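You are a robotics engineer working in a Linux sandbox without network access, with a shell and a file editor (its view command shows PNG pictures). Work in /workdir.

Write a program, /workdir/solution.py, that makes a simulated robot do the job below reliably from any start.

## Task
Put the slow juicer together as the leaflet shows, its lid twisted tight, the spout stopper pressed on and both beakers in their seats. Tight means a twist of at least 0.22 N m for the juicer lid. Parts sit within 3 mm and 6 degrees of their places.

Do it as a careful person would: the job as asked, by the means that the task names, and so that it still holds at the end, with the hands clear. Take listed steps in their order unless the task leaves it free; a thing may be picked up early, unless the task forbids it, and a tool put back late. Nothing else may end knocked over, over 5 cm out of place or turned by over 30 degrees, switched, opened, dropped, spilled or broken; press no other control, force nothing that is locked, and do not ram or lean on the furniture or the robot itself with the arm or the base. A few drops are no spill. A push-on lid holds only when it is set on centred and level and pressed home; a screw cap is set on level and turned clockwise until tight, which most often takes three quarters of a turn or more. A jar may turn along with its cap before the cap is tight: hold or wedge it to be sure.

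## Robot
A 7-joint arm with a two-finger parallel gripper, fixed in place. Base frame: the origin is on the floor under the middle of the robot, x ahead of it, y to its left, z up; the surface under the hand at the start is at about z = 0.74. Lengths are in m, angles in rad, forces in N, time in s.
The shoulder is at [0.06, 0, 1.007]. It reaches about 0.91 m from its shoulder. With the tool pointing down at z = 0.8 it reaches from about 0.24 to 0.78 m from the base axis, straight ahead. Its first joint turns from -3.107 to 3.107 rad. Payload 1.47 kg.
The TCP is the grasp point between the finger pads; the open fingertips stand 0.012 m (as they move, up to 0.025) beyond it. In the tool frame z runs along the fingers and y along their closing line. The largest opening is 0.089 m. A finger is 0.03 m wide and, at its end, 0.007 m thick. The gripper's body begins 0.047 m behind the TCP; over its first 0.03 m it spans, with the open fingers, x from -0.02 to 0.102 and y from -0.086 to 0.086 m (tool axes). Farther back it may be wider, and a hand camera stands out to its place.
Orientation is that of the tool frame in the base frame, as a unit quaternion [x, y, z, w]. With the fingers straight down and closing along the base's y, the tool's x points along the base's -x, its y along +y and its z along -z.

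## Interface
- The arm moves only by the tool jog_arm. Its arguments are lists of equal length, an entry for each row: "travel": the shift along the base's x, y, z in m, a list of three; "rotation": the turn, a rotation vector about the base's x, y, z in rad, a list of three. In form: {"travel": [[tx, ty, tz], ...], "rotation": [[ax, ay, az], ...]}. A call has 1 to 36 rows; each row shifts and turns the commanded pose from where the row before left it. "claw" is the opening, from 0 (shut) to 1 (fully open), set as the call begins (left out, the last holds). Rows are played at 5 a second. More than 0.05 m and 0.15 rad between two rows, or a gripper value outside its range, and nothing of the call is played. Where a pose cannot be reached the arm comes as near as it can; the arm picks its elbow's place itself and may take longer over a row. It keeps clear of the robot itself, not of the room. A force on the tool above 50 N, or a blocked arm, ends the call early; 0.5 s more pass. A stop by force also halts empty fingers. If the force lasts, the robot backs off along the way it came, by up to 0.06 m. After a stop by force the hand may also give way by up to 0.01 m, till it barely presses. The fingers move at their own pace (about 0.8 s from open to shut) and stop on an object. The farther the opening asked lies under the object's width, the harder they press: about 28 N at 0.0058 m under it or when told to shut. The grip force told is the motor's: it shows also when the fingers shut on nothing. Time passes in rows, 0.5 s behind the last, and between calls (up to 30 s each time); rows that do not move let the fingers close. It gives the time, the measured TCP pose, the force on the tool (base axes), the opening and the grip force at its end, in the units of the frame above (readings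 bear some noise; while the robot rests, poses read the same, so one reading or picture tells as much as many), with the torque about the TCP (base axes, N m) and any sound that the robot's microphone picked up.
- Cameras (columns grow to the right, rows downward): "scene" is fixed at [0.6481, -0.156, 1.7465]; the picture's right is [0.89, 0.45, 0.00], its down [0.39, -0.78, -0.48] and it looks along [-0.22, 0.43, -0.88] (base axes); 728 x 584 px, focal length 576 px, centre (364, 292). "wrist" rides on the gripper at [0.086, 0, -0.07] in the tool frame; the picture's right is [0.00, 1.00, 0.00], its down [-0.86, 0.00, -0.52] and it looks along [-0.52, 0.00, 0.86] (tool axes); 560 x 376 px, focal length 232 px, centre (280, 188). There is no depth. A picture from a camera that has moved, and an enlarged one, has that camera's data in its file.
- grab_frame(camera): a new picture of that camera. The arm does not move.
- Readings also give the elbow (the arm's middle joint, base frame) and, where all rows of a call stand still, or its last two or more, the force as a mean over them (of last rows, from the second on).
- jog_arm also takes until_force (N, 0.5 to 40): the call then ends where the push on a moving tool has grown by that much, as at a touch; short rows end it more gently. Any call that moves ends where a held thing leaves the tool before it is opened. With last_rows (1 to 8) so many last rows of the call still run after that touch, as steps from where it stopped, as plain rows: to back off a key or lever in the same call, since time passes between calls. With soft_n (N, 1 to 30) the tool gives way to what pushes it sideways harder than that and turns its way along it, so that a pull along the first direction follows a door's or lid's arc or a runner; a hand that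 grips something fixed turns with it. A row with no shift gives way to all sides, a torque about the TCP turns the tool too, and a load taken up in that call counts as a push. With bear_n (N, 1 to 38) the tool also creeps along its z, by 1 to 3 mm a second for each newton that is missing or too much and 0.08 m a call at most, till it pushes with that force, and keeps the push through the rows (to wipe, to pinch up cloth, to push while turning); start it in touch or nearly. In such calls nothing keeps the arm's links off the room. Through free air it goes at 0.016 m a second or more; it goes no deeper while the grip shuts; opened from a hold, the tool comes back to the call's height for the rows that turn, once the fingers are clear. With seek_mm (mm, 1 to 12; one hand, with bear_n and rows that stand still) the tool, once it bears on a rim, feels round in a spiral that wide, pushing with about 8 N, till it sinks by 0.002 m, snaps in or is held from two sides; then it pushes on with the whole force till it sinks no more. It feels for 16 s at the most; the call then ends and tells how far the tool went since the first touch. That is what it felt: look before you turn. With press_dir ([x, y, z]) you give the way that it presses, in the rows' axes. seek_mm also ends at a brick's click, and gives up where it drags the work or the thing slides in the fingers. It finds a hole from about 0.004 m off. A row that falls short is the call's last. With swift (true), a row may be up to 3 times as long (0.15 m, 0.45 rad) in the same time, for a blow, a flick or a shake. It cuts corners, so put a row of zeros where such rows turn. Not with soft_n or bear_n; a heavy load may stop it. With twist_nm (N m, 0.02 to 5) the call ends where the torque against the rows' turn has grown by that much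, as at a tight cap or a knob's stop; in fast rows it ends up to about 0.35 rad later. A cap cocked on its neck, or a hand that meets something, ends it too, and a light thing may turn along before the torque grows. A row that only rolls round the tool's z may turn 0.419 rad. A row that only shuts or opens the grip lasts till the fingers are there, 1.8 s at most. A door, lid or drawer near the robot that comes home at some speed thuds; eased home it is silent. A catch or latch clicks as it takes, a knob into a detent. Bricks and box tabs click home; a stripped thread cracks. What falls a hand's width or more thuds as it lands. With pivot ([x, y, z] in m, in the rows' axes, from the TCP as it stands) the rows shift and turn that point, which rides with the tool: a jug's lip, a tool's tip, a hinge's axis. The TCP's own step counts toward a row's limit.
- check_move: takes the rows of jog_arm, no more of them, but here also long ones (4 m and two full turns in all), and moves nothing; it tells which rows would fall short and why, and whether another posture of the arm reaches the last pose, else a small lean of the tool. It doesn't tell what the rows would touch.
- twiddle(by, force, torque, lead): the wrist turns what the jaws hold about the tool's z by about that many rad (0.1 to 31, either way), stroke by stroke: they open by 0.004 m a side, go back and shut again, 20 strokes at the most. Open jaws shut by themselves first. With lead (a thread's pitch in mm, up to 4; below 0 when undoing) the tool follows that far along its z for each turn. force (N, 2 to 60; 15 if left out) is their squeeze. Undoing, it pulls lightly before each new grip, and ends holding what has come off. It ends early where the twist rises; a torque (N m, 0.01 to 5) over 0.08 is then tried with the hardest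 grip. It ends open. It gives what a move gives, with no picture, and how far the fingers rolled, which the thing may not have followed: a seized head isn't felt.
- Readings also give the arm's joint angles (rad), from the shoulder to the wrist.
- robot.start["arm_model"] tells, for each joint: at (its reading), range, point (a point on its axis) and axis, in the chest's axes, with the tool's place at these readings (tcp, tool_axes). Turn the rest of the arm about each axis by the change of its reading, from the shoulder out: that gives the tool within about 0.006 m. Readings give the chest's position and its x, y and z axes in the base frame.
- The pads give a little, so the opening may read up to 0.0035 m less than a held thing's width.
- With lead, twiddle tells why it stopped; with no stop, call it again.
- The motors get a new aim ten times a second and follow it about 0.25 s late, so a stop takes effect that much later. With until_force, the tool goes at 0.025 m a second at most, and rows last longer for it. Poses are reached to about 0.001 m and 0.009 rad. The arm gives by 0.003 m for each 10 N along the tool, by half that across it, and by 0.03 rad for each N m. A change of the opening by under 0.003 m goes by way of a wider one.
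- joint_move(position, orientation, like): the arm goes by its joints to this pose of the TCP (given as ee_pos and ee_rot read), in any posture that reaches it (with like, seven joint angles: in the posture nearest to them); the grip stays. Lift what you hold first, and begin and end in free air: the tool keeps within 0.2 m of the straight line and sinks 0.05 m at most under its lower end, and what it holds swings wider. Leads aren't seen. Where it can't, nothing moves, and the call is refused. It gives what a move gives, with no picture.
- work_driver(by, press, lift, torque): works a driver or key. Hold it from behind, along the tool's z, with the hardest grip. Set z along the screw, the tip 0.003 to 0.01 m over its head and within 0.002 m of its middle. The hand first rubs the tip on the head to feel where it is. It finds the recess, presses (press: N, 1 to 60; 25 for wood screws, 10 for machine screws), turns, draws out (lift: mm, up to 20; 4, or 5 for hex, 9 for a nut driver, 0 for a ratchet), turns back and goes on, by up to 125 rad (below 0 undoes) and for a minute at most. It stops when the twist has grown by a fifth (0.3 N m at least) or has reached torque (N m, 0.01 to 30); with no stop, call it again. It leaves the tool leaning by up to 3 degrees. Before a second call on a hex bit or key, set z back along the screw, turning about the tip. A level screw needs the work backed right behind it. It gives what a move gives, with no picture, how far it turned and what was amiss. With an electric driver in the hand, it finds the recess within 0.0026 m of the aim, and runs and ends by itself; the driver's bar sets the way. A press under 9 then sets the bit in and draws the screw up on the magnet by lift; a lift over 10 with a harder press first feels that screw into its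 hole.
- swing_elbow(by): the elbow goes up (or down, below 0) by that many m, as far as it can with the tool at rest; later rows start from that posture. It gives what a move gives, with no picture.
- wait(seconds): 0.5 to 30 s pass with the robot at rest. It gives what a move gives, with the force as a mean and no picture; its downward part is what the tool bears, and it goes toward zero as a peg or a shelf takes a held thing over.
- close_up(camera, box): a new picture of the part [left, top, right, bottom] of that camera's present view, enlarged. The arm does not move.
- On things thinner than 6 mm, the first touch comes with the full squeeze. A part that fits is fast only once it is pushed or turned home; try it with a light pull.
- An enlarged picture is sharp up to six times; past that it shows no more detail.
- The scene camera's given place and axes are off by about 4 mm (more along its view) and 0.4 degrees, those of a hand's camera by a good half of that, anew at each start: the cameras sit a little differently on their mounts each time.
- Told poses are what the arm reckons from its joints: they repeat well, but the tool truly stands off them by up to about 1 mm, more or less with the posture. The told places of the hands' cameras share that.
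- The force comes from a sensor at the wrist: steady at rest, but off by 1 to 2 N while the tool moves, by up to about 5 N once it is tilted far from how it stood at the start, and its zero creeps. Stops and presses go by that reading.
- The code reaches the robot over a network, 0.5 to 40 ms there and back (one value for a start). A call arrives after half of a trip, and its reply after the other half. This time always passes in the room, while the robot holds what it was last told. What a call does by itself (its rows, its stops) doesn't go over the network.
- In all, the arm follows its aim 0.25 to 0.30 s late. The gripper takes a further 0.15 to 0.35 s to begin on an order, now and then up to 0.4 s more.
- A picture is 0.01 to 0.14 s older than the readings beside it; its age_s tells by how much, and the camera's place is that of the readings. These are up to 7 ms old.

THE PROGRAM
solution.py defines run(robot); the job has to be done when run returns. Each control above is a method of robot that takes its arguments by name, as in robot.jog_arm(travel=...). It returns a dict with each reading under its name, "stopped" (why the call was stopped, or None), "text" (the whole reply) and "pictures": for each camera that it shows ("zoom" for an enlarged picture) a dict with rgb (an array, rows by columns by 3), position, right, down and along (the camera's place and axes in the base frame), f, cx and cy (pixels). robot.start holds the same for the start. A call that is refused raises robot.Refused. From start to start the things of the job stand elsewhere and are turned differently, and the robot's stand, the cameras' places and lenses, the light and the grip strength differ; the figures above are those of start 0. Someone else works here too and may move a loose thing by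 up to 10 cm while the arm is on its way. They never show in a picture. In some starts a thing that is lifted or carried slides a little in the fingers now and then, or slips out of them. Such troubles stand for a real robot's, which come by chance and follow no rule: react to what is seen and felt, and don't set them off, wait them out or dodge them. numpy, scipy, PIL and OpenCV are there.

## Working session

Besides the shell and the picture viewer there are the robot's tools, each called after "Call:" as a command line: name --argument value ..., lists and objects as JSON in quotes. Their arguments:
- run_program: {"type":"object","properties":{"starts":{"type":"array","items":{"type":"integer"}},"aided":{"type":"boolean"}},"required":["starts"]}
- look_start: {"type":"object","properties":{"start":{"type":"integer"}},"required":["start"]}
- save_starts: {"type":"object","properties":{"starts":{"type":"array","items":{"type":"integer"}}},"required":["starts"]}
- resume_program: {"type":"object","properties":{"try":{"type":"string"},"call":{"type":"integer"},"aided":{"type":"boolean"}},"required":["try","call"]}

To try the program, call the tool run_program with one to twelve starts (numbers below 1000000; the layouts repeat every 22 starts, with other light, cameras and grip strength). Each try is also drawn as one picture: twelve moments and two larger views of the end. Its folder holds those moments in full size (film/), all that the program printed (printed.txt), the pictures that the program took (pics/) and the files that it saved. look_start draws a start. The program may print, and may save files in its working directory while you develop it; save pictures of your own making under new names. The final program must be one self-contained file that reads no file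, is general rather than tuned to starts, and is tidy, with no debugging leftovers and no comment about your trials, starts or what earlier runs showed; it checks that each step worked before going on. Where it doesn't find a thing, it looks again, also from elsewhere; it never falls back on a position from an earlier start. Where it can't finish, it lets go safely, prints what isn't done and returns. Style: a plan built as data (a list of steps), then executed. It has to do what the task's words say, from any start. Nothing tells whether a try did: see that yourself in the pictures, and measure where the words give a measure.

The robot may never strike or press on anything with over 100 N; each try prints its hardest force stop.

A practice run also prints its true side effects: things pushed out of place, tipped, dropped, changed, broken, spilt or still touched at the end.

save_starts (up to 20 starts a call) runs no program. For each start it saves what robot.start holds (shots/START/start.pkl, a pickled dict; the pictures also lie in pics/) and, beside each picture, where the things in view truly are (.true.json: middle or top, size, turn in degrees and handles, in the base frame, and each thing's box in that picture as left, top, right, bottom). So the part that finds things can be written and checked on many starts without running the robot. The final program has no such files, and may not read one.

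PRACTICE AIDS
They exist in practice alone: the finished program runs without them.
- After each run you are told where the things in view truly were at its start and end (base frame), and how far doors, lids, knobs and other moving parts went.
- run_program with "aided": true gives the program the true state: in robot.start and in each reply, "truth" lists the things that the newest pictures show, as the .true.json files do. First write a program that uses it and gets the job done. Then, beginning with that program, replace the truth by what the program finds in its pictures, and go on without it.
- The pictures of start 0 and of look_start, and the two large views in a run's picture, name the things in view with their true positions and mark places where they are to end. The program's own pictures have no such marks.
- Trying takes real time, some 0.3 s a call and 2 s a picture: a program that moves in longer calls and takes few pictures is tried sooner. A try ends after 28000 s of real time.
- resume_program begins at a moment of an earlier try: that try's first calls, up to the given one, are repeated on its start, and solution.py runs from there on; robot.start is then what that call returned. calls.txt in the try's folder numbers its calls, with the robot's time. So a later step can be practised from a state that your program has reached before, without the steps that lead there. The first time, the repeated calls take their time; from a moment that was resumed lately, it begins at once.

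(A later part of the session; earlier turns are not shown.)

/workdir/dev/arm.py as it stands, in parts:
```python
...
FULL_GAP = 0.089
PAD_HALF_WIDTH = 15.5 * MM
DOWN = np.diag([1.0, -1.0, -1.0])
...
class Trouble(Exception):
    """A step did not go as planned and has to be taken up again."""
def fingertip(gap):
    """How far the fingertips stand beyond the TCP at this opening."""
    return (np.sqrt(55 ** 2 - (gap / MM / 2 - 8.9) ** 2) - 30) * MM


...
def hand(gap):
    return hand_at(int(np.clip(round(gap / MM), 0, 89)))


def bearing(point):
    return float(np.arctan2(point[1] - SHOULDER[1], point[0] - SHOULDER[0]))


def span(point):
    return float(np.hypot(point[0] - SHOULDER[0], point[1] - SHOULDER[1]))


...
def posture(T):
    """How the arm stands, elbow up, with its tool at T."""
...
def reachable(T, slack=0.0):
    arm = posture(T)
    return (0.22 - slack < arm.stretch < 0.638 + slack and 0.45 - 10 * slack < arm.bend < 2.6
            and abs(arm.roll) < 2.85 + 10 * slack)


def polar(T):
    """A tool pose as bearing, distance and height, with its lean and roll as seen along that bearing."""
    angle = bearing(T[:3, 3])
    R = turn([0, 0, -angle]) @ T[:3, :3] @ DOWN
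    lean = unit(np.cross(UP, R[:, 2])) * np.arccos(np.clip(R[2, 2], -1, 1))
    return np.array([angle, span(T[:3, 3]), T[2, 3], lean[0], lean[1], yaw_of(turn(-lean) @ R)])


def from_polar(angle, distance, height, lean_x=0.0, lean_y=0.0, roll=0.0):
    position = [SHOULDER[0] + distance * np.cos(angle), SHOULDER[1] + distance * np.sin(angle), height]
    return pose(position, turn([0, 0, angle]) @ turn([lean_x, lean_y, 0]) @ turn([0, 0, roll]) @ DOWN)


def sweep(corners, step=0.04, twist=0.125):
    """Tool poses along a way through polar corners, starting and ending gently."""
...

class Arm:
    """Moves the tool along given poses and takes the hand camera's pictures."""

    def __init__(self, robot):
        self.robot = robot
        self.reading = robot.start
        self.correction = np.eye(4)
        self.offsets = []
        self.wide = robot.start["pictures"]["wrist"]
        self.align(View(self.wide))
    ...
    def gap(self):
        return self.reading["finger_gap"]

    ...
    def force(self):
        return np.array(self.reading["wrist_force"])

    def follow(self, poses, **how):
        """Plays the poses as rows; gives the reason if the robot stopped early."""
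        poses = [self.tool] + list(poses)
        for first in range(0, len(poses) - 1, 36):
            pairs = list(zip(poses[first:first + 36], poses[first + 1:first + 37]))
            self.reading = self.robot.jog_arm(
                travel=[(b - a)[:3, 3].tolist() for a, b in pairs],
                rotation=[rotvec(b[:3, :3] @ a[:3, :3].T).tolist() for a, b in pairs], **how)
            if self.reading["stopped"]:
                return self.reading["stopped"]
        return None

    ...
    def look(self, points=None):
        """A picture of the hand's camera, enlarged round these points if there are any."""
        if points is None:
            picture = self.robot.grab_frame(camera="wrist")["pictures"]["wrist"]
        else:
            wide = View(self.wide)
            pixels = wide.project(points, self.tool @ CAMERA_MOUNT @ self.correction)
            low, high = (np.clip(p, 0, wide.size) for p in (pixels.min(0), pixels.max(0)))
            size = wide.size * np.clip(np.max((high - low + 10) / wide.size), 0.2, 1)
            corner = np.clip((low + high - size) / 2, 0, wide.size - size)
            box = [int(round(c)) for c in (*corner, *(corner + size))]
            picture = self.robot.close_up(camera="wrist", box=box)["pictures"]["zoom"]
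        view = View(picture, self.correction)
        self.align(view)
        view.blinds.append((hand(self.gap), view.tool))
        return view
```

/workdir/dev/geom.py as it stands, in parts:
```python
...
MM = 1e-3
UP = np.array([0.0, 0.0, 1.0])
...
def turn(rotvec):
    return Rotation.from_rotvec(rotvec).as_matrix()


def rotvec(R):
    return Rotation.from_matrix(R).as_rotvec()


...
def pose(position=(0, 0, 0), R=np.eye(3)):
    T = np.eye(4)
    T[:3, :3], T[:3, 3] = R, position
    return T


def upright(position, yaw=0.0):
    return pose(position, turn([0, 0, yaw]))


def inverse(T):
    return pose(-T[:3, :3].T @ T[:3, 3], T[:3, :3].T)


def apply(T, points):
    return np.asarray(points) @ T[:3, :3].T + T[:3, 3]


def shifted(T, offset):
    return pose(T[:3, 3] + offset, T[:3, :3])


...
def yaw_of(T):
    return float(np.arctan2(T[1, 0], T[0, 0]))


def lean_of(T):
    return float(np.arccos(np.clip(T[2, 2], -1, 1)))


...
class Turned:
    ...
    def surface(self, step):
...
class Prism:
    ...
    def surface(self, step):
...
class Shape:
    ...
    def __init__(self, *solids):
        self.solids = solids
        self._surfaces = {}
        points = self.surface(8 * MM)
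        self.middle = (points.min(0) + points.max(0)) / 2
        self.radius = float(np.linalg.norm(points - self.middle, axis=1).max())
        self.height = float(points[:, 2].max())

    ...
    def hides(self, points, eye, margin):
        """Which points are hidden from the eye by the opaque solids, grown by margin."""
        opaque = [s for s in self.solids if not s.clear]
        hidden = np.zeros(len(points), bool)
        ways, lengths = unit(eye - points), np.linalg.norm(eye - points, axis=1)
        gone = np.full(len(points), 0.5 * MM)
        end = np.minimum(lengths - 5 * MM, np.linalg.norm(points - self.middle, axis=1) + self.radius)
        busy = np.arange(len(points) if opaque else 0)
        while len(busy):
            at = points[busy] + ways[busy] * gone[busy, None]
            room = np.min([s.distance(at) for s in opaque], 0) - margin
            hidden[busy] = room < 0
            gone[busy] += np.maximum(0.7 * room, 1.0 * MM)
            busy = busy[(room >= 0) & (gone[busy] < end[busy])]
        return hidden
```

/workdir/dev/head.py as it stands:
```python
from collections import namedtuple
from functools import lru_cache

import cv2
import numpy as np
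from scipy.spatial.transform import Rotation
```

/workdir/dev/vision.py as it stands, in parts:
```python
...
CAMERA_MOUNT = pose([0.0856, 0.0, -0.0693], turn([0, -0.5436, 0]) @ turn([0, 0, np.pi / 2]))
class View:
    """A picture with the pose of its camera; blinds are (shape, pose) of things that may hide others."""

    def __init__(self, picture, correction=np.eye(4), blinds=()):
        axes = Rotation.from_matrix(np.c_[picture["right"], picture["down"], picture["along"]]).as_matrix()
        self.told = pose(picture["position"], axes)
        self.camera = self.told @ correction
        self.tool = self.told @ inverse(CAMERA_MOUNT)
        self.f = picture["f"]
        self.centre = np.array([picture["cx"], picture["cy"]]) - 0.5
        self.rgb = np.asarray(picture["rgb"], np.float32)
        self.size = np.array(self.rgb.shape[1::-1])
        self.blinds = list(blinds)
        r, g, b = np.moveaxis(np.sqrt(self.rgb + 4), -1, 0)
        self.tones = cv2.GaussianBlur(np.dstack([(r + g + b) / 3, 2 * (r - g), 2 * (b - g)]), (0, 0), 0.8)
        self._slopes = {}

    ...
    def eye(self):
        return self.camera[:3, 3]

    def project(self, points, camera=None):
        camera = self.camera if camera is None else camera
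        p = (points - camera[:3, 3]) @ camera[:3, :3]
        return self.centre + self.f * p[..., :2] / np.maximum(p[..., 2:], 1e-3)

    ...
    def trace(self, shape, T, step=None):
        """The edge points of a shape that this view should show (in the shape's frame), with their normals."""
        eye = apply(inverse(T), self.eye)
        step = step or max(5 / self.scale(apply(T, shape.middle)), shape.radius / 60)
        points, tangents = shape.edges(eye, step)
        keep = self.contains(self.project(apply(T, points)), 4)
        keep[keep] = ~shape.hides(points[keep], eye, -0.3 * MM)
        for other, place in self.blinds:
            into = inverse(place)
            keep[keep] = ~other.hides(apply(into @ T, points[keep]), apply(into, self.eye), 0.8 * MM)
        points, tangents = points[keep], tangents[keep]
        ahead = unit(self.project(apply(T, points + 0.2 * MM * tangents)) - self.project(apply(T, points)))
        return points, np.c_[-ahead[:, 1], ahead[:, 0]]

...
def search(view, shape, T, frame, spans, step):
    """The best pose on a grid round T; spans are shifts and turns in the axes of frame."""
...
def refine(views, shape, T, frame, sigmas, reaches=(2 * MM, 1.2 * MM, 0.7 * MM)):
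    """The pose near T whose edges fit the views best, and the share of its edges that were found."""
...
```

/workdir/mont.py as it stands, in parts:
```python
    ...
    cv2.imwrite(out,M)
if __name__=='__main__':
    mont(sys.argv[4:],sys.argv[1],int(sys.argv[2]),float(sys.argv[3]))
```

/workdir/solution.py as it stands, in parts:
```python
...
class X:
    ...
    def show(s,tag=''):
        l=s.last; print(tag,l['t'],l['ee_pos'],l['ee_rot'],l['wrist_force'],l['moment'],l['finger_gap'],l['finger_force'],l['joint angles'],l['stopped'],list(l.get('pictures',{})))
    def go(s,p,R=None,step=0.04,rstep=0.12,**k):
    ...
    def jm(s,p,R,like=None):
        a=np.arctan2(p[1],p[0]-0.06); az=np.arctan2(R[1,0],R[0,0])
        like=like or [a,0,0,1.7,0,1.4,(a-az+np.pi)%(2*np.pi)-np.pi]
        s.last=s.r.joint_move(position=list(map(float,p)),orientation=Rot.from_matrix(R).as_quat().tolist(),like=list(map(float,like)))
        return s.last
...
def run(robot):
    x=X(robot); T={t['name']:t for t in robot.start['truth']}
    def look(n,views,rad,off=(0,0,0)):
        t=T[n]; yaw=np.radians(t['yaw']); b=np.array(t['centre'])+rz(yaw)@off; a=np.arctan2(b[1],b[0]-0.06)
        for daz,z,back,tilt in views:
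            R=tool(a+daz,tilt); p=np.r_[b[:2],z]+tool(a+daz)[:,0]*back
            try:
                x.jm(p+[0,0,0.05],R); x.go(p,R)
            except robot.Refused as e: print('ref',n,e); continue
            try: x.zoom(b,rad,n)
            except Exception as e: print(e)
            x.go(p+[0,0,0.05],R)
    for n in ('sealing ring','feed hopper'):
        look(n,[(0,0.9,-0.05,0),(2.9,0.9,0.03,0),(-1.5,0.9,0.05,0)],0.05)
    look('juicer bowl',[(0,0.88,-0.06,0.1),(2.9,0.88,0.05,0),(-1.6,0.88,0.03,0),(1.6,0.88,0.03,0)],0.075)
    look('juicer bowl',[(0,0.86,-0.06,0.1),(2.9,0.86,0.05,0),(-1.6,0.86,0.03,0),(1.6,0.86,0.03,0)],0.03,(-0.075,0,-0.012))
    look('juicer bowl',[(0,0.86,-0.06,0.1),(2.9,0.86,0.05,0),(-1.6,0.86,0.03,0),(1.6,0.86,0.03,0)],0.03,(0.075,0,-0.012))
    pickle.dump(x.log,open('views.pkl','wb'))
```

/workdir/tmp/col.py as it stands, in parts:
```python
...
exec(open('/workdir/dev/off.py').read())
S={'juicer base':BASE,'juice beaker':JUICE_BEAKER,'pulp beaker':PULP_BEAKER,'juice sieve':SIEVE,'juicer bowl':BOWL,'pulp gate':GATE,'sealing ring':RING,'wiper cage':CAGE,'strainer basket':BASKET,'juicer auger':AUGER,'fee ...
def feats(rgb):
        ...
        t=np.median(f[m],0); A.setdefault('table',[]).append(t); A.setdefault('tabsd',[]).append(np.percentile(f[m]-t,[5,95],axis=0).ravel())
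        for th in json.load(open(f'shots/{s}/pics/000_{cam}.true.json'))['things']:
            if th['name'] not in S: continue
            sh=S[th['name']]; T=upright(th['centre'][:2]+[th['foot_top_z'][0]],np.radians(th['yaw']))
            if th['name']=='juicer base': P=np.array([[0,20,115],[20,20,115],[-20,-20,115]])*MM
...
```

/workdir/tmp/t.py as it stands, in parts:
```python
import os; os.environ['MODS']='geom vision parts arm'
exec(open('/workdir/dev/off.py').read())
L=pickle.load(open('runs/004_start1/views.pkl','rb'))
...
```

```bash
cd /workdir/dev; python - <<'E'
s=open('arm.py').read()
i=s.index('class Arm:')
s=s[:i]+'''def within_reach(T, height=None, distance=np.inf):
    """T at this height and no farther out than this, drawn in until the arm can reach it."""
    place = polar(T)
    place[1:3] = min(place[1], distance), place[2] if height is None else height
    while place[1] > 0.3 and posture(from_polar(*place)).stretch > 0.63:
        place[1] -= 5 * MM
    return from_polar(*place)


def body(tool, gap, step):
    """Points on the hand and along the forearm, and the radius that each one stands for."""
    arm = posture(tool)
    links = np.r_[np.linspace(apply(tool, [0, 0, -0.247]), arm.wrist, 3), np.linspace(arm.wrist, arm.elbow, 9)]
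    skin = apply(tool, hand(gap).surface(step))
    return np.r_[skin, links], np.r_[np.zeros(len(skin)), np.full(len(links), 0.055)]


class Arm:
    """Moves the tool along given poses and takes the hand camera's pictures."""

    def __init__(self, robot):
        self.robot = robot
        self.reading = robot.start
        self.correction = np.eye(4)
        self.offsets = []
        self.wide = View(robot.start["pictures"]["wrist"])
        self.align(self.wide)

    def told(self):
        return pose(self.reading["ee_pos"], Rotation.from_quat(self.reading["ee_rot"]).as_matrix())

    def align(self, view):
        """Keeps the readings of the tool's pose in step with the finer ones that come with pictures."""
        self.tool, told = view.tool, self.told()
        self.offsets.append(np.r_[view.tool[:3, 3] - told[:3, 3], rotvec(view.tool[:3, :3] @ told[:3, :3].T)])

    def take(self, reading):
        self.reading = reading
        offset, told = np.median(self.offsets, 0), self.told()
        self.tool = pose(told[:3, 3] + offset[:3], turn(offset[3:]) @ told[:3, :3])
        return reading["stopped"]

    @property
    def gap(self):
        return self.reading["finger_gap"]

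    @property
    def force(self):
        return np.array(self.reading["wrist_force"])

    def follow(self, poses, **how):
        """Plays the poses as rows; gives the reason if the robot stopped early."""
        poses = [self.tool] + list(poses)
        for first in range(0, len(poses) - 1, 36):
            pairs = list(zip(poses[first:first + 36], poses[first + 1:first + 37]))
            stopped = self.take(self.robot.jog_arm(
                travel=[(b - a)[:3, 3].tolist() for a, b in pairs],
                rotation=[rotvec(b[:3, :3] @ a[:3, :3].T).round(9).tolist() for a, b in pairs], **how))
            if stopped:
                return stopped
        return None

    def line(self, goal, step=0.02, **how):
        start = self.tool
        shift, spin = (goal - start)[:3, 3], rotvec(goal[:3, :3] @ start[:3, :3].T)
        rows = int(max(np.linalg.norm(shift) / step, np.linalg.norm(spin) / 0.08)) + 1
        return self.follow([pose(start[:3, 3] + k * shift, turn(k * spin) @ start[:3, :3])
                            for k in np.arange(1, rows + 1) / rows], **how)

    def settle(self, goal):
        """Goes to a goal close by and takes out what is left of the error."""
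        for _ in range(3):
            miss = inverse(goal) @ self.tool
            if np.linalg.norm(miss[:3, 3]) < 0.35 * MM and np.linalg.norm(rotvec(miss[:3, :3])) < 0.004:
                break
            self.line(goal, 0.01)

    def claw(self, gap):
        self.follow([self.tool], claw=float(np.clip(gap / FULL_GAP, 0, 1)))

    def look(self, points=None):
        """A picture of the hand's camera, enlarged round these points if there are any."""
        self.take(self.robot.wait(seconds=0.5))
        if points is None:
            picture = self.robot.grab_frame(camera="wrist")["pictures"]["wrist"]
        else:
            whole = self.wide.size
            pixels = self.wide.project(points, self.tool @ CAMERA_MOUNT @ self.correction)
            low, high = (np.clip(p, 0, whole) for p in (pixels.min(0), pixels.max(0)))
            size = whole * np.clip(np.max((high - low + 16) / whole), 0.2, 1)
            corner = np.clip((low + high - size) / 2, 0, whole - size)
            box = [int(round(c)) for c in (*corner, *(corner + size))]
            picture = self.robot.close_up(camera="wrist", box=box)["pictures"]["zoom"]
        view = View(picture, self.correction)
        self.align(view)
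        view.hand = [(hand(self.gap), view.tool)]
        return view
'''
open('arm.py','w').write(s)

s=open('vision.py').read()
s=s.replace('''    """A picture with the pose of its camera; blinds are (shape, pose) of things that may hide others."""

    def __init__(self, picture, correction=np.eye(4), blinds=()):''','''    """A picture with the pose of its camera; hand and blinds list (shape, pose) of what may hide a thing."""

    def __init__(self, picture, correction=np.eye(4)):''')
s=s.replace("self.blinds = list(blinds)","self.hand, self.blinds = [], []")
s=s.replace("for other, place in self.blinds:","for other, place in self.hand + self.blinds:")
open('vision.py','w').write(s)

s=open('geom.py').read()
old=s[s.index("        gone = np.full(len(points), 0.5 * MM)"):s.index("        while len(busy):")]
new='''        nearest = np.sum((self.middle - points) * ways, 1)
        chord = (self.radius + 2 * MM) ** 2 - np.sum((self.middle - points) ** 2, 1) + nearest ** 2
        chord = np.sqrt(np.maximum(chord, 0))
        gone, end = np.maximum(nearest - chord, 0.5 * MM), np.minimum(nearest + chord, lengths - 5 * MM)
        busy = np.flatnonzero((gone < end) & bool(opaque))
'''
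s=s.replace(old,new)
open('geom.py','w').write(s)
E
cat > plan.py <<'E'

# ---------------------------------------------------------------- the plan

# A grip closes on a width, between two heights. With a radius it pinches a wall there, which may slope outward.
Grip = namedtuple("Grip", "width low high radius slope spare azimuths", defaults=(0, 0, 7, (0,)))
# turns: how many ways round a thing fits its seat. rest: how high its foot stands over the table.
Part = namedtuple("Part", "shape colour grip turns rest", defaults=(None, 24, 0))
# seat: the part's place on its carrier (x, z). entry: how far over that it first meets other parts.
Step = namedtuple("Step", "action part carrier seat entry", defaults=(None, None, None))

PARTS = {
    "base": Part(BASE, "cream", turns=1),
    "leaflet": Part(LEAFLET, "paper", turns=1),
    "stand": Part(STAND, "paper", turns=2),
    "pulp beaker": Part(PULP_BEAKER, "black", Grip(71, 52, 80)),
    "juice beaker": Part(JUICE_BEAKER, "teal", Grip(71, 52, 80)),
    "sieve": Part(SIEVE, "green", Grip(58.8, 22.7, 31)),
    "bowl": Part(BOWL, "teal", Grip(5.8, 27, 55, radius=50, azimuths=range(0, 360, 15)), turns=1),
    "stopper": Part(STOPPER, "orange", Grip(20.8, 5, 19, spare=6)),
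    "gate": Part(GATE, "yellow", Grip(26, 21.5, 36, spare=6, azimuths=(90,)), turns=2, rest=4),
    "ring": Part(RING, "red", Grip(32, 4.5, 12, spare=3.5)),
    "cage": Part(CAGE, "green", Grip(6.8, 53, 66, radius=43.6, spare=5)),
    "basket": Part(BASKET, "black", Grip(81.4, 68.5, 82)),
    "auger": Part(AUGER, "brown", Grip(17.2, 69.5, 83)),
    "lid": Part(LID, "teal", Grip(39, 72, 100)),
    "hopper": Part(HOPPER, "cream", Grip(5, 25, 40, radius=29.6, slope=41, spare=5)),
    "pusher": Part(PUSHER, "black", Grip(21.8, 66, 85, spare=5)),
}

PLAN = [
    Step("set in", "pulp beaker", "base", (-106.4, 11.6), 3),
    Step("set in", "juice beaker", "base", (106.4, 11.6), 3),
    Step("set in", "sieve", "juice beaker", (0, 61), 19),
    Step("set in", "bowl", "base", (0, 115.6), 36),
    Step("press on", "stopper", "bowl", (85.9, 15.8), 11),
    Step("set in", "gate", "bowl", (-86.8, 3), 19),
    Step("set in", "ring", "bowl", (0, 5.3), 50),
    Step("set in", "cage", "bowl", (0, 5.3), 50),
    Step("set in", "basket", "bowl", (0, 5.3), 66),
    Step("set in", "auger", "basket", (0, 14), 68),
    Step("set in", "lid", "bowl", (0, 47.4), 56),
    Step("tighten", "lid"),
    Step("set in", "hopper", "lid", (0, 85.5), 15),
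    Step("set in", "pusher", "hopper", (0, -28), 68),
]
E
cat > bench.py <<'E'

# ---------------------------------------------------------------- what is known of the table

ON_TABLE = np.array([10 * MM, 10 * MM, 0.5 * MM, 0, 0, 0.1])
ON_CARRIER = np.array([3 * MM, 3 * MM, 1 * MM, 0.003, 0.003, 0.02])
SEEN = 0.45


class Bench:
    """The poses of the things, and which of them is seated on which."""

    def __init__(self):
        self.poses = {}
        self.carriers = {}

    def move(self, name, T):
        """Gives a thing a new pose; what is seated on it goes along."""
        for rider in [r for r, carrier in self.carriers.items() if carrier == name]:
            self.move(rider, T @ inverse(self.poses[name]) @ self.poses[rider])
        self.poses[name] = T

    def things(self, *without):
        return [(PARTS[name].shape, T) for name, T in self.poses.items() if name not in without]

    def top(self):
        """The height of the juicer as far as it is built."""
        return max(self.poses[n][2, 3] + PARTS[n].shape.height for n in ["base", *self.carriers])

    def rooms(self, points, radii, *without):
        """The room between these balls and each thing near them."""
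        rooms = [0.05]
        low, high = points.min(0) - 0.1, points.max(0) + 0.1
        for shape, T in self.things(*without):
            middle = apply(T, shape.middle)
            if np.linalg.norm(middle - np.clip(middle, low, high)) < shape.radius:
                local = apply(inverse(T), points)
                near = np.all(np.abs(local - shape.middle) < shape.half + radii[:, None] + 0.04, 1)
                if near.any():
                    rooms.append((shape.distance(local[near]) - radii[near]).min())
        return np.array(rooms)

    def fit(self, views, name, T, sigmas, spans=np.zeros(6), frame=None):
        """Where the views show a thing near T, and the share of its edges that they show there."""
        part = PARTS[name]
        if frame is None:
            frame = T
            sigmas, spans = (np.r_[v[:5], v[5] * (part.turns < 24)] for v in (sigmas, spans))
        for view in views:
            view.blinds = self.things(name)
        fits = [refine(views, part.shape, T, frame, sigmas)]
        if np.any(spans):
            step = max(1.0 * MM, max(spans[:3]) / 12)
            start = search(views[0], part.shape, T, frame, spans, step)
            other, share = refine(views, part.shape, start, frame, sigmas, (2 * step, 2 * MM, 1.2 * MM, 0.7 * MM))
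            if share > fits[0][1] + 0.05:
                fits[0] = other, share
        return fits[0]
E
cat > job.py <<'E'

# ---------------------------------------------------------------- grasps and ways

CEILING = TABLE + 0.125
LIFT = 45 * MM
TILTS = np.radians([0, 8, 16, 24, 32, 40])

# pose: the tool in the part's frame. away: the way out of the grasp, in the same frame.
Grasp = namedtuple("Grasp", "pose away width opening depth tilt")


def grasps(grip):
    """The ways to take a part, with the hand tilted ever more about its closing line."""
    width, depth = grip.width * MM, (grip.high - grip.low) / np.cos(np.radians(grip.slope)) * MM
    for tilt, azimuth, side in product(TILTS, grip.azimuths, (1, -1) if grip.radius else (1,)):
        wall = upright((0, 0, 0), np.radians(azimuth)) @ pose(
            [0, side * grip.radius * MM, grip.low * MM], turn([-side * np.radians(grip.slope), 0, 0]))
        R = turn([0, -tilt, 0]) @ DOWN
        back = np.clip(0.3 * depth / max(np.tan(tilt), 1e-3), 6 * MM, PAD_HALF_WIDTH * np.cos(tilt))
        tcp = [-back, 0, 0] + PAD_HALF_WIDTH * R[:, 0] - fingertip(width - 2 * MM) * R[:, 2]
        yield Grasp(wall @ pose(tcp, R), wall[:3, 2], width, min(width + 2 * grip.spare * MM, FULL_GAP), depth, tilt)


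def strain(tool):
    """What it costs the arm to stand at this pose; endless where it cannot."""
    arm = posture(tool)
    if not (0.24 < arm.stretch < 0.636 and 0.5 < arm.bend < 2.6 and abs(arm.roll) < 2.6):
        return np.inf
    return (max(arm.stretch - 0.60, 0) / 0.03) ** 2 + (max(0.3 - arm.stretch, 0) / 0.05) ** 2 + 0.1 * arm.roll ** 2


def crowding(rooms, wanted):
    return np.inf if rooms.min() < 1.0 * MM else float(np.sum((3 * np.maximum(1 - rooms / wanted, 0) ** 2) ** 2))


def best_turn(bench, name, grasp, T, rise, limit=np.inf):
    """The cost and the pose of the part, turned about its axis, that suit this grasp best at T."""
    turns = PARTS[name].turns
    options = []
    for k in range(turns):
        turned = T @ upright((0, 0, 0), 2 * np.pi * k / turns)
        tool = turned @ grasp.pose
        options.append((max(strain(tool), strain(shifted(tool, rise * UP))), k, turned))
    best = limit, None
    for cost, _, turned in sorted(options):
        if cost >= best[0]:
            break
        tool, away = turned @ grasp.pose, turned[:3, :3] @ grasp.away
        points, radii = body(tool, grasp.opening, 5 * MM)
        shifts = [k * grasp.depth * away for k in (0, 0.5, 1)] + [k * rise * UP for k in (0.33, 0.67, 1)]
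        cost += crowding(bench.rooms(np.concatenate([points + s for s in shifts]), np.tile(radii, 6), name), 0.02)
        if cost < best[0]:
            best = cost, turned
    return best if best[1] is not None else (np.inf, None)


def best_grasp(bench, name, seat, rise):
    """The grasp that serves best both where the part lies and at this seat, and the part's pose to go with it."""
    best = np.inf, None, None
    for grasp in grasps(PARTS[name].grip):
        cost = (grasp.tilt / 0.25) ** 2
        if cost < best[0]:
            there, _ = best_turn(bench, name, grasp, seat, rise, best[0] - cost)
            here, T = best_turn(bench, name, grasp, bench.poses[name], LIFT, best[0] - cost - there)
            if T is not None:
                best = cost + there + here, grasp, T
    return best


def best_way(bench, start, goal, gap, load, floor):
    """Tool poses from start to goal that keep clear of everything; load is (name, its pose in the tool) or None."""
    carried = apply(load[1], PARTS[load[0]].shape.surface(10 * MM)) if load else np.zeros((0, 3))
    lowest = min(apply(T, np.r_[hand(gap).surface(12 * MM), carried])[:, 2].min() - T[2, 3] for T in (start, goal))
    level = max(start[2, 3], goal[2, 3], floor - lowest)
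    ways = []
    for rise, distance in product((0, 0.04, 0.08, 0.13, 0.19), (np.inf, 0.58, 0.48, 0.38)):
        way = sweep([polar(T) for T in (start, within_reach(start, level + rise, distance),
                                        within_reach(goal, level + rise, distance), goal)])
        ways.append((0.1 * len(way) + 5 * rise, len(ways), way))
    best = np.inf, None
    for cost, _, way in sorted(ways):
        if cost >= best[0]:
            break
        for tool in way[:-1]:
            points, radii = body(tool, gap, 12 * MM)
            rooms = bench.rooms(np.r_[points, apply(tool, carried)], np.r_[radii, np.zeros(len(carried))],
                                *(load[:1] if load else ()))
            cost += crowding(rooms, 0.04) if reachable(tool) else np.inf
            if cost >= best[0]:
                break
        else:
            best = cost, way
    if best[1] is None:
        raise Trouble("there is no free way for the arm")
    return best[1]


# ---------------------------------------------------------------- the job

class Job:
    def __init__(self, robot):
        self.robot = robot
        self.arm = Arm(robot)
        self.bench = Bench()
        self.held = None
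        self.grasp = None
        self.in_hand = None

    def move(self, stopped):
        if stopped:
            raise Trouble(f"the arm was stopped: {stopped}")

    def travel(self, goal, floor=CEILING, **how):
        load = (self.held, self.in_hand) if self.held else None
        way = best_way(self.bench, self.arm.tool, goal, max(self.arm.gap, how.get("claw", 0) * FULL_GAP), load, floor)
        self.move(self.arm.follow(way, **how))

    def hover(self, tool, height, **how):
        """Goes over this pose, with the lowest point of the hand and its load at this height."""
        points = hand(0).surface(12 * MM)
        if self.held:
            points = np.r_[points, apply(self.in_hand, PARTS[self.held].shape.surface(10 * MM))]
        self.travel(within_reach(tool, tool[2, 3] + height - apply(tool, points)[:, 2].min()), **how)

    def look_at(self, *names, margin=0.0):
        if self.held:
            self.bench.poses[self.held] = self.arm.tool @ self.in_hand
        points = np.concatenate([apply(self.bench.poses[n], PARTS[n].shape.surface(8 * MM)) for n in names])
        return self.arm.look(np.concatenate([points + margin * step for step in np.r_[np.eye(3)[:2], -np.eye(3)[:2]]]))

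    def track(self, view, name, span):
        """Updates a loose thing from a view; gives how far it stands from where it was thought to be."""
        old = self.bench.poses[name]
        T, share = self.bench.fit([view], name, old, ON_TABLE, np.array([span, span, 0, 0, 0, 0.2]))
        if share < SEEN:
            self.find(name)
            return np.inf
        self.bench.move(name, T)
        return np.linalg.norm(apply(T, PARTS[name].shape.surface(8 * MM)) - apply(old, PARTS[name].shape.surface(8 * MM)), axis=1).max()

    def seat(self, step):
        carrier = self.bench.poses[step.carrier]
        return upright(apply(carrier, np.array([step.seat[0], 0, step.seat[1]]) * MM), yaw_of(carrier))

    def calibrate(self):
        for _ in range(3):
            views, poses = [], []
            for roll, height in ((-2.2, 0.20), (-0.75, 0.18), (0.75, 0.24), (2.2, 0.18)):
                middle = self.bench.poses["base"][:3, 3]
                self.hover(from_polar(bearing(middle), span(middle), TABLE, roll=roll), TABLE + height, claw=1.0)
                views.append(self.look_at("base", margin=0.01))
                T, share = self.bench.fit(views[-1:], "base", self.bench.poses["base"],
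                                          np.array([10 * MM, 10 * MM, 10 * MM, 0.01, 0.01, 0.1]),
                                          np.array([12, 12, 0, 0, 0, 60]) * MM)
                poses.append(T)
                if share < SEEN:
                    break
            else:
                correction, fitted, misfit = calibrate([(v, BASE, "base", T) for v, T in zip(views, poses)],
                                                       {"base": self.bench.poses["base"]}, self.arm.correction)
                if misfit < 0.4 * MM:
                    self.arm.correction = correction
                    self.bench.move("base", fitted["base"])
                    return
            self.find("base")
        raise Trouble("the hand's camera could not be set against the base")

    def pick(self, name, seat, rise):
        for _ in range(4):
            _, grasp, T = best_grasp(self.bench, name, seat, rise)
            if grasp is None:
                raise Trouble(f"there is no way to grasp the {name}")
            self.hover(T @ grasp.pose, CEILING, claw=1.0)
            if self.track(self.look_at(name, margin=0.02), name, 12 * MM) > 15 * MM:
                continue
            T = nearest_turn(name, self.bench.poses[name], T)
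            away = T[:3, :3] @ grasp.away
            self.travel(shifted(T @ grasp.pose, (grasp.depth + 15 * MM) * away), TABLE, claw=grasp.opening / FULL_GAP)
            if self.track(self.look_at(name, margin=0.005), name, 4 * MM) > 5 * MM:
                continue
            T = nearest_turn(name, self.bench.poses[name], T)
            self.arm.settle(shifted(T @ grasp.pose, (grasp.depth + 12 * MM) * away))
            self.move(self.arm.line(T @ grasp.pose, 4 * MM, until_force=5))
            self.arm.settle(T @ grasp.pose)
            self.arm.claw(0)
            if not -4.5 * MM < self.arm.gap - grasp.width < 1.5 * MM:
                raise Trouble(f"the fingers did not close on the {name}")
            self.held, self.grasp = name, grasp
            self.in_hand = inverse(self.arm.tool) @ T
            self.in_hand[1, 3] = inverse(grasp.pose)[1, 3]
            self.move(self.arm.line(shifted(self.arm.tool, LIFT * UP), 0.012))
            return
        raise Trouble(f"the {name} does not stay where it was seen")

    def check_hold(self, view):
        """Measures how the part sits in the fingers now."""
        pinch = bool(PARTS[self.held].grip.radius)
        sigmas = np.array([2 * MM, 0.5 * MM, 2 * MM, 0.03 if pinch else 0.003, 0.03, 0.02 * (PARTS[self.held].turns < 24 or pinch)])
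        T, share = self.bench.fit([view], self.held, view.tool @ self.in_hand, sigmas,
                                  np.array([4 * MM, 0, 8 * MM, 0, 0.15, 0]), view.tool)
        if share < SEEN:
            raise Trouble(f"the {self.held} is not in the fingers as it should be")
        self.in_hand = inverse(view.tool) @ T
        self.bench.poses[self.held] = T

    def bring(self, step):
        """Brings the part in hand over its seat; gives its pose when it is home."""
        name, rise = step.part, step.entry * MM + 5 * MM
        for _ in range(4):
            _, home = best_turn(self.bench, name, self.grasp._replace(pose=inverse(self.in_hand)), self.seat(step), rise)
            if home is None:
                raise Trouble(f"the {name} cannot be brought to its seat like this")
            self.hover(home @ inverse(self.in_hand), self.bench.top() + 0.025)
            view = self.look_at(name, "base")
            self.check_hold(view)
            if self.track(view, "base", 8 * MM) > 10 * MM:
                continue
            home = nearest_turn(name, self.seat(step), home)
            self.travel(shifted(home, rise * UP) @ inverse(self.in_hand), TABLE)
            view = self.look_at(name, step.carrier)
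            self.check_hold(view)
            T, share = self.bench.fit([view], step.carrier, self.bench.poses[step.carrier], ON_CARRIER,
                                      np.array([2 * MM, 2 * MM, 0, 0, 0, 0]))
            if share >= SEEN:
                self.bench.move(step.carrier, T)
                home = nearest_turn(name, self.seat(step), home)
                self.arm.settle(shifted(home, rise * UP) @ inverse(self.in_hand))
                return home
        raise Trouble(f"the seat of the {name} does not stay where it was seen")

    def height_over(self, home):
        return (self.arm.tool @ self.in_hand)[2, 3] - home[2, 3]

    def lower(self, home, depth):
        goal = shifted(self.arm.tool, -(self.height_over(home) + depth) * UP)
        return self.arm.line(goal, 2.5 * MM, until_force=4)

    def let_go(self):
        T = self.arm.tool @ self.in_hand
        self.bench.poses[self.held] = T
        grasp, self.held = self.grasp, None
        self.arm.claw(grasp.opening)
        self.move(self.arm.line(shifted(self.arm.tool, (grasp.depth + 15 * MM) * (T[:3, :3] @ grasp.away)), 0.01))

    def set_in(self, step):
        self.pick(step.part, self.seat(step), step.entry * MM + 5 * MM)
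        home = self.bring(step)
        self.lower(home, 6 * MM)
        self.note("lowered", self.height_over(home))
        if step.action == "press on":
            self.arm.follow([self.arm.tool] * 10, bear_n=15, press_dir=[0, 0, -1])
            self.note("pressed", self.height_over(home))
        self.let_go()
        self.bench.carriers[step.part] = step.carrier
        view = self.look_at(step.part, step.carrier)
        T, share = self.bench.fit([view], step.part, self.bench.poses[step.part], np.array([3 * MM, 3 * MM, 3 * MM, 0.03, 0.03, 0.05]),
                                  np.array([2 * MM, 2 * MM, 4 * MM, 0, 0, 0]))
        self.note("seated", (inverse(home) @ T)[:3, 3], lean_of(T), share)
        self.bench.poses[step.part] = upright(T[:3, 3], yaw_of(T))

    def tighten(self, step):
        grasp = next(grasps(PARTS["lid"].grip))
        middle = self.bench.poses["lid"][:3, 3]
        for _ in range(3):
            T = upright(middle, bearing(middle) + 2.4)
            self.travel(shifted(T @ grasp.pose, (grasp.depth + 12 * MM) * UP), TABLE)
            self.move(self.arm.line(T @ grasp.pose, 4 * MM, until_force=5))
            self.arm.claw(0)
            self.held, self.grasp, self.in_hand = "lid", grasp, inverse(grasp.pose)
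            stopped = None
            for k in range(6):
                start = self.arm.tool
                stopped = self.arm.follow([pose(start[:3, 3], turn([0, 0, -0.08 * i]) @ start[:3, :3]) for i in range(1, 11)],
                                          bear_n=4, twist_nm=0.35)
                self.note("twist", stopped, self.arm.tool[:3, 3] - TABLE * UP, self.arm.reading["moment"], self.arm.force)
                if stopped:
                    break
            self.let_go()
            middle = self.bench.poses["lid"][:3, 3]
            if stopped:
                break


def nearest_turn(name, T, like):
    """T turned about its axis, as far as the part's symmetry allows, to come nearest to another pose."""
    turns, angle = PARTS[name].turns, yaw_of(inverse(T) @ like)
    if turns < 24:
        angle = np.round(angle * turns / (2 * np.pi)) * 2 * np.pi / turns
    return T @ upright((0, 0, 0), angle)
E
cat > aid.py <<'E'

import pickle, time, os, traceback
np.set_printoptions(precision=2, suppress=True, linewidth=200)
TRUE = {'juicer base':'base','juice beaker':'juice beaker','pulp beaker':'pulp beaker','juice sieve':'sieve','juicer bowl':'bowl','pulp gate':'gate','sealing ring':'ring','wiper cage':'cage','strainer basket':'basket','juicer auger':'auger','feed hopper':'hopper','food pusher':'pusher','spout stopper':'stopper','juicer lid':'lid','small drying stand':'stand','slow juicer leaflet':'leaflet'}
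def _truth(reply):
    t = reply.get('truth') or []
    t = t['things'] if isinstance(t, dict) else t
    return {TRUE[e['name']]: e for e in t if e['name'] in TRUE}
def _tpose(e): return upright(list(e['centre'][:2]) + [e['foot_top_z'][0]], np.radians(e['yaw']))
def _find(self, name):
    print('FIND', name)
    for cam in ('wrist', 'scene'):
        t = _truth(self.robot.grab_frame(camera=cam))
        for n, e in t.items():
            if n not in self.bench.carriers and n != self.held: self.bench.move(n, _tpose(e))
        if name in t: return
def _survey(self):
    self.arm.take(self.robot.joint_move(position=from_polar(1.3,0.45,1.1,0,-0.45)[:3,3].tolist(), orientation=Rotation.from_matrix(from_polar(1.3,0.45,1.1,0,-0.45)[:3,:3]).as_quat().tolist(), like=[1.3,0,0,1.5,0,1.0,0]))
    for b in (1.3, 0.8, 0.3):
        self.arm.follow(sweep([polar(self.arm.tool), [b, 0.45, 1.1, 0, -0.45, 0]]) or [self.arm.tool])
        self.arm.look()
        for n, e in LAST['truth'].items(): self.bench.poses[n] = _tpose(e)
    print('missing', set(PARTS) - set(self.bench.poses))
Job.find = _find; Job.survey = _survey
def run(robot):
    robot = Spy(robot)
    job = Job(robot)
    try:
        job.survey()
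        job.calibrate()
        print('corr', job.arm.correction[:3,3]*1e3, rotvec(job.arm.correction[:3,:3])*1e3)
        for step in PLAN:
            print('==', step.action, step.part, job.arm.reading['t'], round(time.time()-T0))
            job.tighten(step) if step.action == 'tighten' else job.set_in(step)
    except Exception:
        traceback.print_exc(file=__import__('sys').stdout)
E
cat > spy.py <<'E'

import pickle, time, os, traceback
np.set_printoptions(precision=2, suppress=True, linewidth=200)
T0 = time.time(); LAST = {'n': 0, 'truth': {}, 'fit': 0}
LOG = open('log.txt', 'w')
def log(*a): print(*a, file=LOG, flush=True)
_print = print
def print(*a, **k):
    _print(*a, **k)
    if 'file' not in k: _print(*a, file=LOG, flush=True)
class Spy:
    def __init__(s, r): s.r = r; s.start = r.start; s.Refused = r.Refused
    def __getattr__(s, k):
        f = getattr(s.r, k)
        def g(**a):
            r = f(**a); LAST['n'] += 1
            if r.get('pictures') and 'truth' in r: LAST['truth'] = _truth(r)
            if k not in ('wait', 'close_up', 'grab_frame', 'check_move'):
                log(f"  #{LAST['n']} {k} t={r['t']} rows={len(a.get('travel', []))}", {x: a[x] for x in a if x not in ('travel', 'rotation', 'orientation', 'like')}, 'pos', np.array(r['ee_pos']) * 1e3, 'F', r['wrist_force'], 'M', r['moment'], 'gap', round(r['finger_gap'] * 1e3, 1), r['finger_force'], 'q', np.array(r['joint angles']), r['stopped'] or '')
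            return r
        return g
def _note(self, *a): print('   ', *[x * 1e3 if isinstance(x, np.ndarray) and abs(x).max() < 1.0 else round(x * 1e3, 2) if isinstance(x, float) else x for x in a])
Job.note = _note
_fit = Bench.fit
def _spyfit(self, views, name, T, sigmas, spans=np.zeros(6), frame=None):
    t = time.time(); T2, share = _fit(self, views, name, T, sigmas, spans, frame); LAST['fit'] += 1
    fr = T if frame is None else frame; d = inverse(fr) @ T2 @ inverse(T) @ fr
    e = LAST['truth'].get(name); tr = ''
    if e: tr = f"true-fit {(np.array(e['centre']) - apply(T2, PARTS[name].shape.middle)) * 1e3} tilt {e['tilt']} yaw {e['yaw']} vs {np.degrees(yaw_of(T2)):.1f}"
    log(f"  fit{LAST['fit']} #{LAST['n']} {name} share {share:.2f} d", d[:3, 3] * 1e3, np.degrees(rotvec(d[:3, :3])), 'at', T2[:3, 3] * 1e3, f'{time.time() - t:.1f}s', tr)
    v = views[0]
    im = np.ascontiguousarray(np.clip(255 * (v.rgb / np.percentile(v.rgb, 99.5)) ** 0.7, 0, 255).astype(np.uint8)[..., ::-1])
    p, _ = v.trace(PARTS[name].shape, T2)
    for u in v.project(apply(T2, p)): cv2.circle(im, (int(u[0] * 16), int(u[1] * 16)), 12, (255, 0, 255), -1, cv2.LINE_AA, 4)
    cv2.putText(im, f"{LAST['fit']} {name} {share:.2f}", (4, 16), 0, 0.5, (0, 255, 255), 1)
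    cv2.imwrite(f"fit{LAST['fit']:03d}.jpg", im, [cv2.IMWRITE_JPEG_QUALITY, 88])
    pickle.dump(dict(views=[dict(rgb=v.rgb.astype(np.uint8), told=v.told, camera=v.camera, f=v.f, centre=v.centre, gap=LAST.get('gap')) for v in views], name=name, T=T, T2=T2, share=share, sigmas=sigmas, spans=spans, frame=frame, poses=dict(self.poses), truth=LAST['truth']), open(f"fit{LAST['fit']:03d}.pkl", 'wb'))
    return T2, share
Bench.fit = _spyfit
_look = Arm.look
def _spylook(self, points=None):
    v = _look(self, points); LAST['gap'] = self.gap; return v
Arm.look = _spylook
E
sed -i 's/^from functools import lru_cache/from functools import lru_cache\nfrom itertools import product/' head.py
python - <<'E'
s=open('/workdir/dev/geom.py').read()
s=s.replace("        self.middle = (points.min(0) + points.max(0)) / 2\n","        self.middle, self.half = (points.min(0) + points.max(0)) / 2, np.ptp(points, axis=0) / 2\n")
open('/workdir/dev/geom.py','w').write(s)
E
cat > ../build.sh <<'E'
#!/bin/bash
# usage: build.sh [extra modules]
cd /workdir/dev; f=""; for m in head geom vision parts plan arm bench job "$@"; do f="$f $m.py"; done
cat $f > /workdir/solution.py; python -c "import ast;ast.parse(open('/workdir/solution.py').read())" && wc -l /workdir/solution.py
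E
chmod +x ../build.sh; ../build.sh spy aid
cat > ../tmp/pl.py <<'E'
import os,time; os.environ['MODS']='geom vision parts plan arm bench job'
exec(open('/workdir/dev/off.py').read())
TRUE = {'juicer base':'base','juice beaker':'juice beaker','pulp beaker':'pulp beaker','juice sieve':'sieve','juicer bowl':'bowl','pulp gate':'gate','sealing ring':'ring','wiper cage':'cage','strainer basket':'basket','juicer auger':'auger','feed hopper':'hopper','food pusher':'pusher','spout stopper':'stopper','juicer lid':'lid','small drying stand':'stand','slow juicer leaflet':'leaflet'}
def truth(s):
    P={}
    for cam in ('scene','wrist'):
        for e in json.load(open(f'shots/{s}/pics/000_{cam}.true.json'))['things']:
            if e['name'] in TRUE: P[TRUE[e['name']]]=upright(list(e['centre'][:2]) + [e['foot_top_z'][0]], np.radians(e['yaw']))
    return P
if __name__=='__main__':
  for s in map(int,sys.argv[1:]):
    b=Bench(); b.poses=truth(s); print('start',s,'missing',set(PARTS)-set(b.poses),'base',round(span(b.poses['base'][:3,3]),2)); out=[]; t=time.time()
    for st in PLAN:
        if st.carrier is None: continue
        c=b.poses[st.carrier]; seat=upright(apply(c,np.array([st.seat[0],0,st.seat[1]])*MM),yaw_of(c))
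        if st.part in b.poses:
            cost,g,T=best_grasp(b,st.part,seat,st.entry*MM+5*MM)
            out.append(f"{st.part[:7]}@{span(b.poses[st.part][:3,3]):.2f}:"+(f"{np.degrees(g.tilt):.0f}/{cost:.1f}" if g else 'NONE'))
        b.poses[st.part]=seat; b.carriers[st.part]=st.carrier
    print('  ',' '.join(out),f'{time.time()-t:.0f}s')
E
cd ..; python tmp/pl.py $(seq 0 19)
```

```text
1155 /workdir/solution.py
start 0 missing {'leaflet'} base 0.6
   pulp be@0.63:0/0.1 juice b@0.80:24/3.9 sieve@0.39:0/1.4 bowl@0.81:24/3.8 stopper@0.35:8/2.3 gate@0.45:NONE ring@0.40:NONE cage@0.66:0/4.7 basket@0.55:0/2.0 auger@0.77:16/3.0 lid@0.56:0/0.0 hopper@0.71:0/0.0 pusher@0.45:8/1.0 14s
start 1 missing {'leaflet'} base 0.55
   pulp be@0.47:0/0.1 juice b@0.74:16/1.5 sieve@0.41:0/1.4 bowl@0.65:0/0.0 stopper@0.69:0/1.7 gate@0.38:NONE ring@0.69:0/6.4 cage@0.77:16/6.1 basket@0.58:0/2.0 auger@0.50:0/0.5 lid@0.49:0/0.0 hopper@0.60:0/0.1 pusher@0.74:16/1.9 10s
start 2 missing set() base 0.61
   pulp be@0.72:8/0.7 juice b@0.64:0/0.1 sieve@0.43:0/1.4 bowl@0.76:8/1.4 stopper@0.45:0/1.5 gate@0.40:NONE ring@0.59:0/5.9 cage@0.80:24/8.0 basket@0.51:0/2.0 auger@0.64:0/0.5 lid@0.56:0/0.1 hopper@0.53:0/0.1 pusher@0.69:8/1.1 11s
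start 3 missing {'leaflet'} base 0.62
   pulp be@0.69:8/0.5 juice b@0.66:0/0.2 sieve@0.46:0/1.4 bowl@0.78:16/1.9 stopper@0.45:0/1.6 gate@0.41:NONE ring@0.53:0/6.1 cage@0.72:8/4.8 basket@0.58:0/2.1 auger@0.64:8/0.8 lid@0.47:8/0.3 hopper@0.66:0/0.0 pusher@0.48:8/1.5 11s
start 4 missing set() base 0.55
   pulp be@0.60:0/0.1 juice b@0.63:0/0.1 sieve@0.38:8/1.7 bowl@0.71:0/0.1 stopper@0.67:0/1.8 gate@0.42:NONE ring@0.44:0/6.0 cage@0.77:16/6.2 basket@0.51:0/2.0 auger@0.38:0/0.5 lid@0.45:0/0.0 hopper@0.56:0/0.1 pusher@0.65:0/0.7 11s
start 5 missing set() base 0.53
   pulp be@0.67:0/0.2 juice b@0.65:0/0.1 sieve@0.37:8/1.8 bowl@0.82:24/4.2 stopper@0.35:8/2.4 gate@0.41:NONE ring@0.49:0/5.9 cage@0.69:0/4.7 basket@0.58:0/2.0 auger@0.38:0/0.5 lid@0.44:0/0.0 hopper@0.63:0/0.0 pusher@0.38:0/0.7 13s
start 6 missing {'leaflet'} base 0.6
   pulp be@0.63:0/0.1 juice b@0.78:16/2.7 sieve@0.39:0/1.4 bowl@0.75:8/1.1 stopper@0.37:8/2.1 gate@0.42:NONE ring@0.72:NONE cage@0.68:0/4.7 basket@0.54:0/2.0 auger@0.66:0/0.5 lid@0.45:0/0.1 hopper@0.60:0/0.0 pusher@0.56:8/1.0 12s
start 7 missing {'leaflet'} base 0.65
   pulp be@0.69:8/0.5 juice b@0.70:8/0.5 sieve@0.52:0/1.4 bowl@0.82:24/4.1 stopper@0.52:0/1.6 gate@0.51:NONE ring@0.42:NONE cage@0.72:8/4.8 basket@0.60:8/2.4 auger@0.46:8/0.8 lid@0.58:8/0.5 hopper@0.67:0/0.0 pusher@0.46:16/2.1 12s
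start 8 missing {'leaflet'} base 0.64
   pulp be@0.62:0/0.1 juice b@0.80:24/3.9 sieve@0.54:0/1.4 bowl@0.79:16/2.4 stopper@0.53:8/2.8 gate@0.43:NONE ring@0.42:NONE cage@0.72:8/4.8 basket@0.60:8/2.4 auger@0.47:8/0.8 lid@0.62:8/0.3 hopper@0.78:0/0.0 pusher@0.72:16/1.9 13s
start 9 missing {'leaflet', 'stand'} base 0.54
   pulp be@0.72:8/0.7 juice b@0.76:16/1.8 sieve@0.39:0/1.4 bowl@0.68:0/0.0 stopper@0.69:0/1.7 gate@0.38:NONE ring@0.54:0/5.9 cage@0.61:0/4.7 basket@0.78:24/5.2 auger@0.48:0/0.5 lid@0.46:0/0.0 hopper@0.65:0/0.0 pusher@0.46:0/0.7 10s
start 10 missing {'leaflet'} base 0.68
   pulp be@0.74:16/2.3 juice b@0.68:8/0.4 sieve@0.50:0/1.4 bowl@0.83:NONE stopper@0.54:0/1.8 gate@0.51:NONE ring@0.45:0/7.2 cage@0.82:32/9.9 basket@0.66:8/2.8 auger@0.53:8/1.8 lid@0.67:16/1.2 hopper@0.57:0/0.1 pusher@0.54:16/3.1 12s
start 11 missing {'leaflet'} base 0.54
   pulp be@0.67:0/0.2 juice b@0.64:0/0.1 sieve@0.40:0/1.4 bowl@0.65:0/0.0 stopper@0.34:8/2.5 gate@0.45:NONE ring@0.35:NONE cage@0.77:16/6.0 basket@0.56:0/2.0 auger@0.80:24/3.9 lid@0.45:0/0.0 hopper@0.53:0/0.1 pusher@0.40:0/0.7 12s
start 12 missing {'leaflet'} base 0.53
   pulp be@0.67:0/0.1 juice b@0.68:0/0.3 sieve@0.43:0/1.4 bowl@0.78:16/2.1 stopper@0.63:0/5.8 gate@0.40:NONE ring@0.33:NONE cage@0.58:0/4.7 basket@0.43:0/2.0 auger@0.63:0/0.5 lid@0.63:0/0.0 hopper@0.49:0/0.1 pusher@0.52:0/0.7 16s
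start 13 missing {'leaflet'} base 0.64
   pulp be@0.47:0/0.1 juice b@0.73:8/1.3 sieve@0.48:0/1.4 bowl@0.81:24/3.4 stopper@0.48:0/1.6 gate@0.42:NONE ring@0.50:0/6.1 cage@0.72:8/4.8 basket@0.56:0/2.3 auger@0.66:8/0.8 lid@0.63:8/0.3 hopper@0.67:0/0.0 pusher@0.58:16/2.0 11s
start 14 missing {'leaflet'} base 0.55
   pulp be@0.67:0/0.1 juice b@0.73:8/0.9 sieve@0.37:8/1.8 bowl@0.80:24/3.1 stopper@0.68:0/1.6 gate@0.36:NONE ring@0.60:0/6.0 cage@0.63:0/4.7 basket@0.48:0/2.0 auger@0.45:0/0.5 lid@0.58:0/0.0 hopper@0.62:0/0.0 pusher@0.54:0/0.7 12s
start 15 missing {'leaflet'} base 0.54
   pulp be@0.59:0/0.1 juice b@0.69:8/0.5 sieve@0.39:0/1.4 bowl@0.77:16/1.5 stopper@0.44:0/1.6 gate@0.40:NONE ring@0.35:NONE cage@0.67:0/4.7 basket@0.61:0/2.0 auger@0.46:0/0.5 lid@0.54:0/0.0 hopper@0.48:0/0.1 pusher@0.39:0/0.7 13s
start 16 missing {'leaflet'} base 0.54
   pulp be@0.73:8/1.1 juice b@0.51:0/0.1 sieve@0.39:0/1.5 bowl@0.71:0/0.2 stopper@0.69:0/1.7 gate@0.35:NONE ring@0.54:0/6.0 cage@0.67:0/4.7 basket@0.57:0/2.0 auger@0.48:0/0.5 lid@0.40:0/0.0 hopper@0.57:0/0.1 pusher@0.40:0/0.7 10s
start 17 missing {'leaflet'} base 0.56
   pulp be@0.46:0/0.0 juice b@0.75:16/1.5 sieve@0.45:0/1.4 bowl@0.80:24/3.3 stopper@0.40:8/2.0 gate@0.41:NONE ring@0.62:0/5.9 cage@0.75:8/5.5 basket@0.52:0/2.0 auger@0.35:0/0.6 lid@0.60:0/0.0 hopper@0.64:0/0.0 pusher@0.39:0/0.7 12s
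start 18 missing {'leaflet'} base 0.56
   pulp be@0.64:0/0.1 juice b@0.63:0/0.1 sieve@0.40:0/1.4 bowl@0.76:8/1.1 stopper@0.72:8/1.8 gate@0.44:NONE ring@0.40:NONE cage@0.75:8/5.3 basket@0.56:0/2.0 auger@0.71:8/0.9 lid@0.54:0/0.0 hopper@0.40:0/0.1 pusher@0.68:0/0.9 13s
start 19 missing {'leaflet'} base 0.57
   pulp be@0.69:8/0.5 juice b@0.64:0/0.1 sieve@0.41:0/1.4 bowl@0.76:16/1.3 stopper@0.36:8/2.3 gate@0.43:NONE ring@0.49:0/6.9 cage@0.58:0/4.7 basket@0.46:0/2.0 auger@0.81:32/5.6 lid@0.48:0/0.0 hopper@0.59:0/0.1 pusher@0.68:0/1.0 13s/workdir/dev/job.py:64: RuntimeWarning: invalid value encountered in scalar subtract
  here, T = best_turn(bench, name, grasp, bench.poses[name], LIFT, best[0] - cost - there)
```

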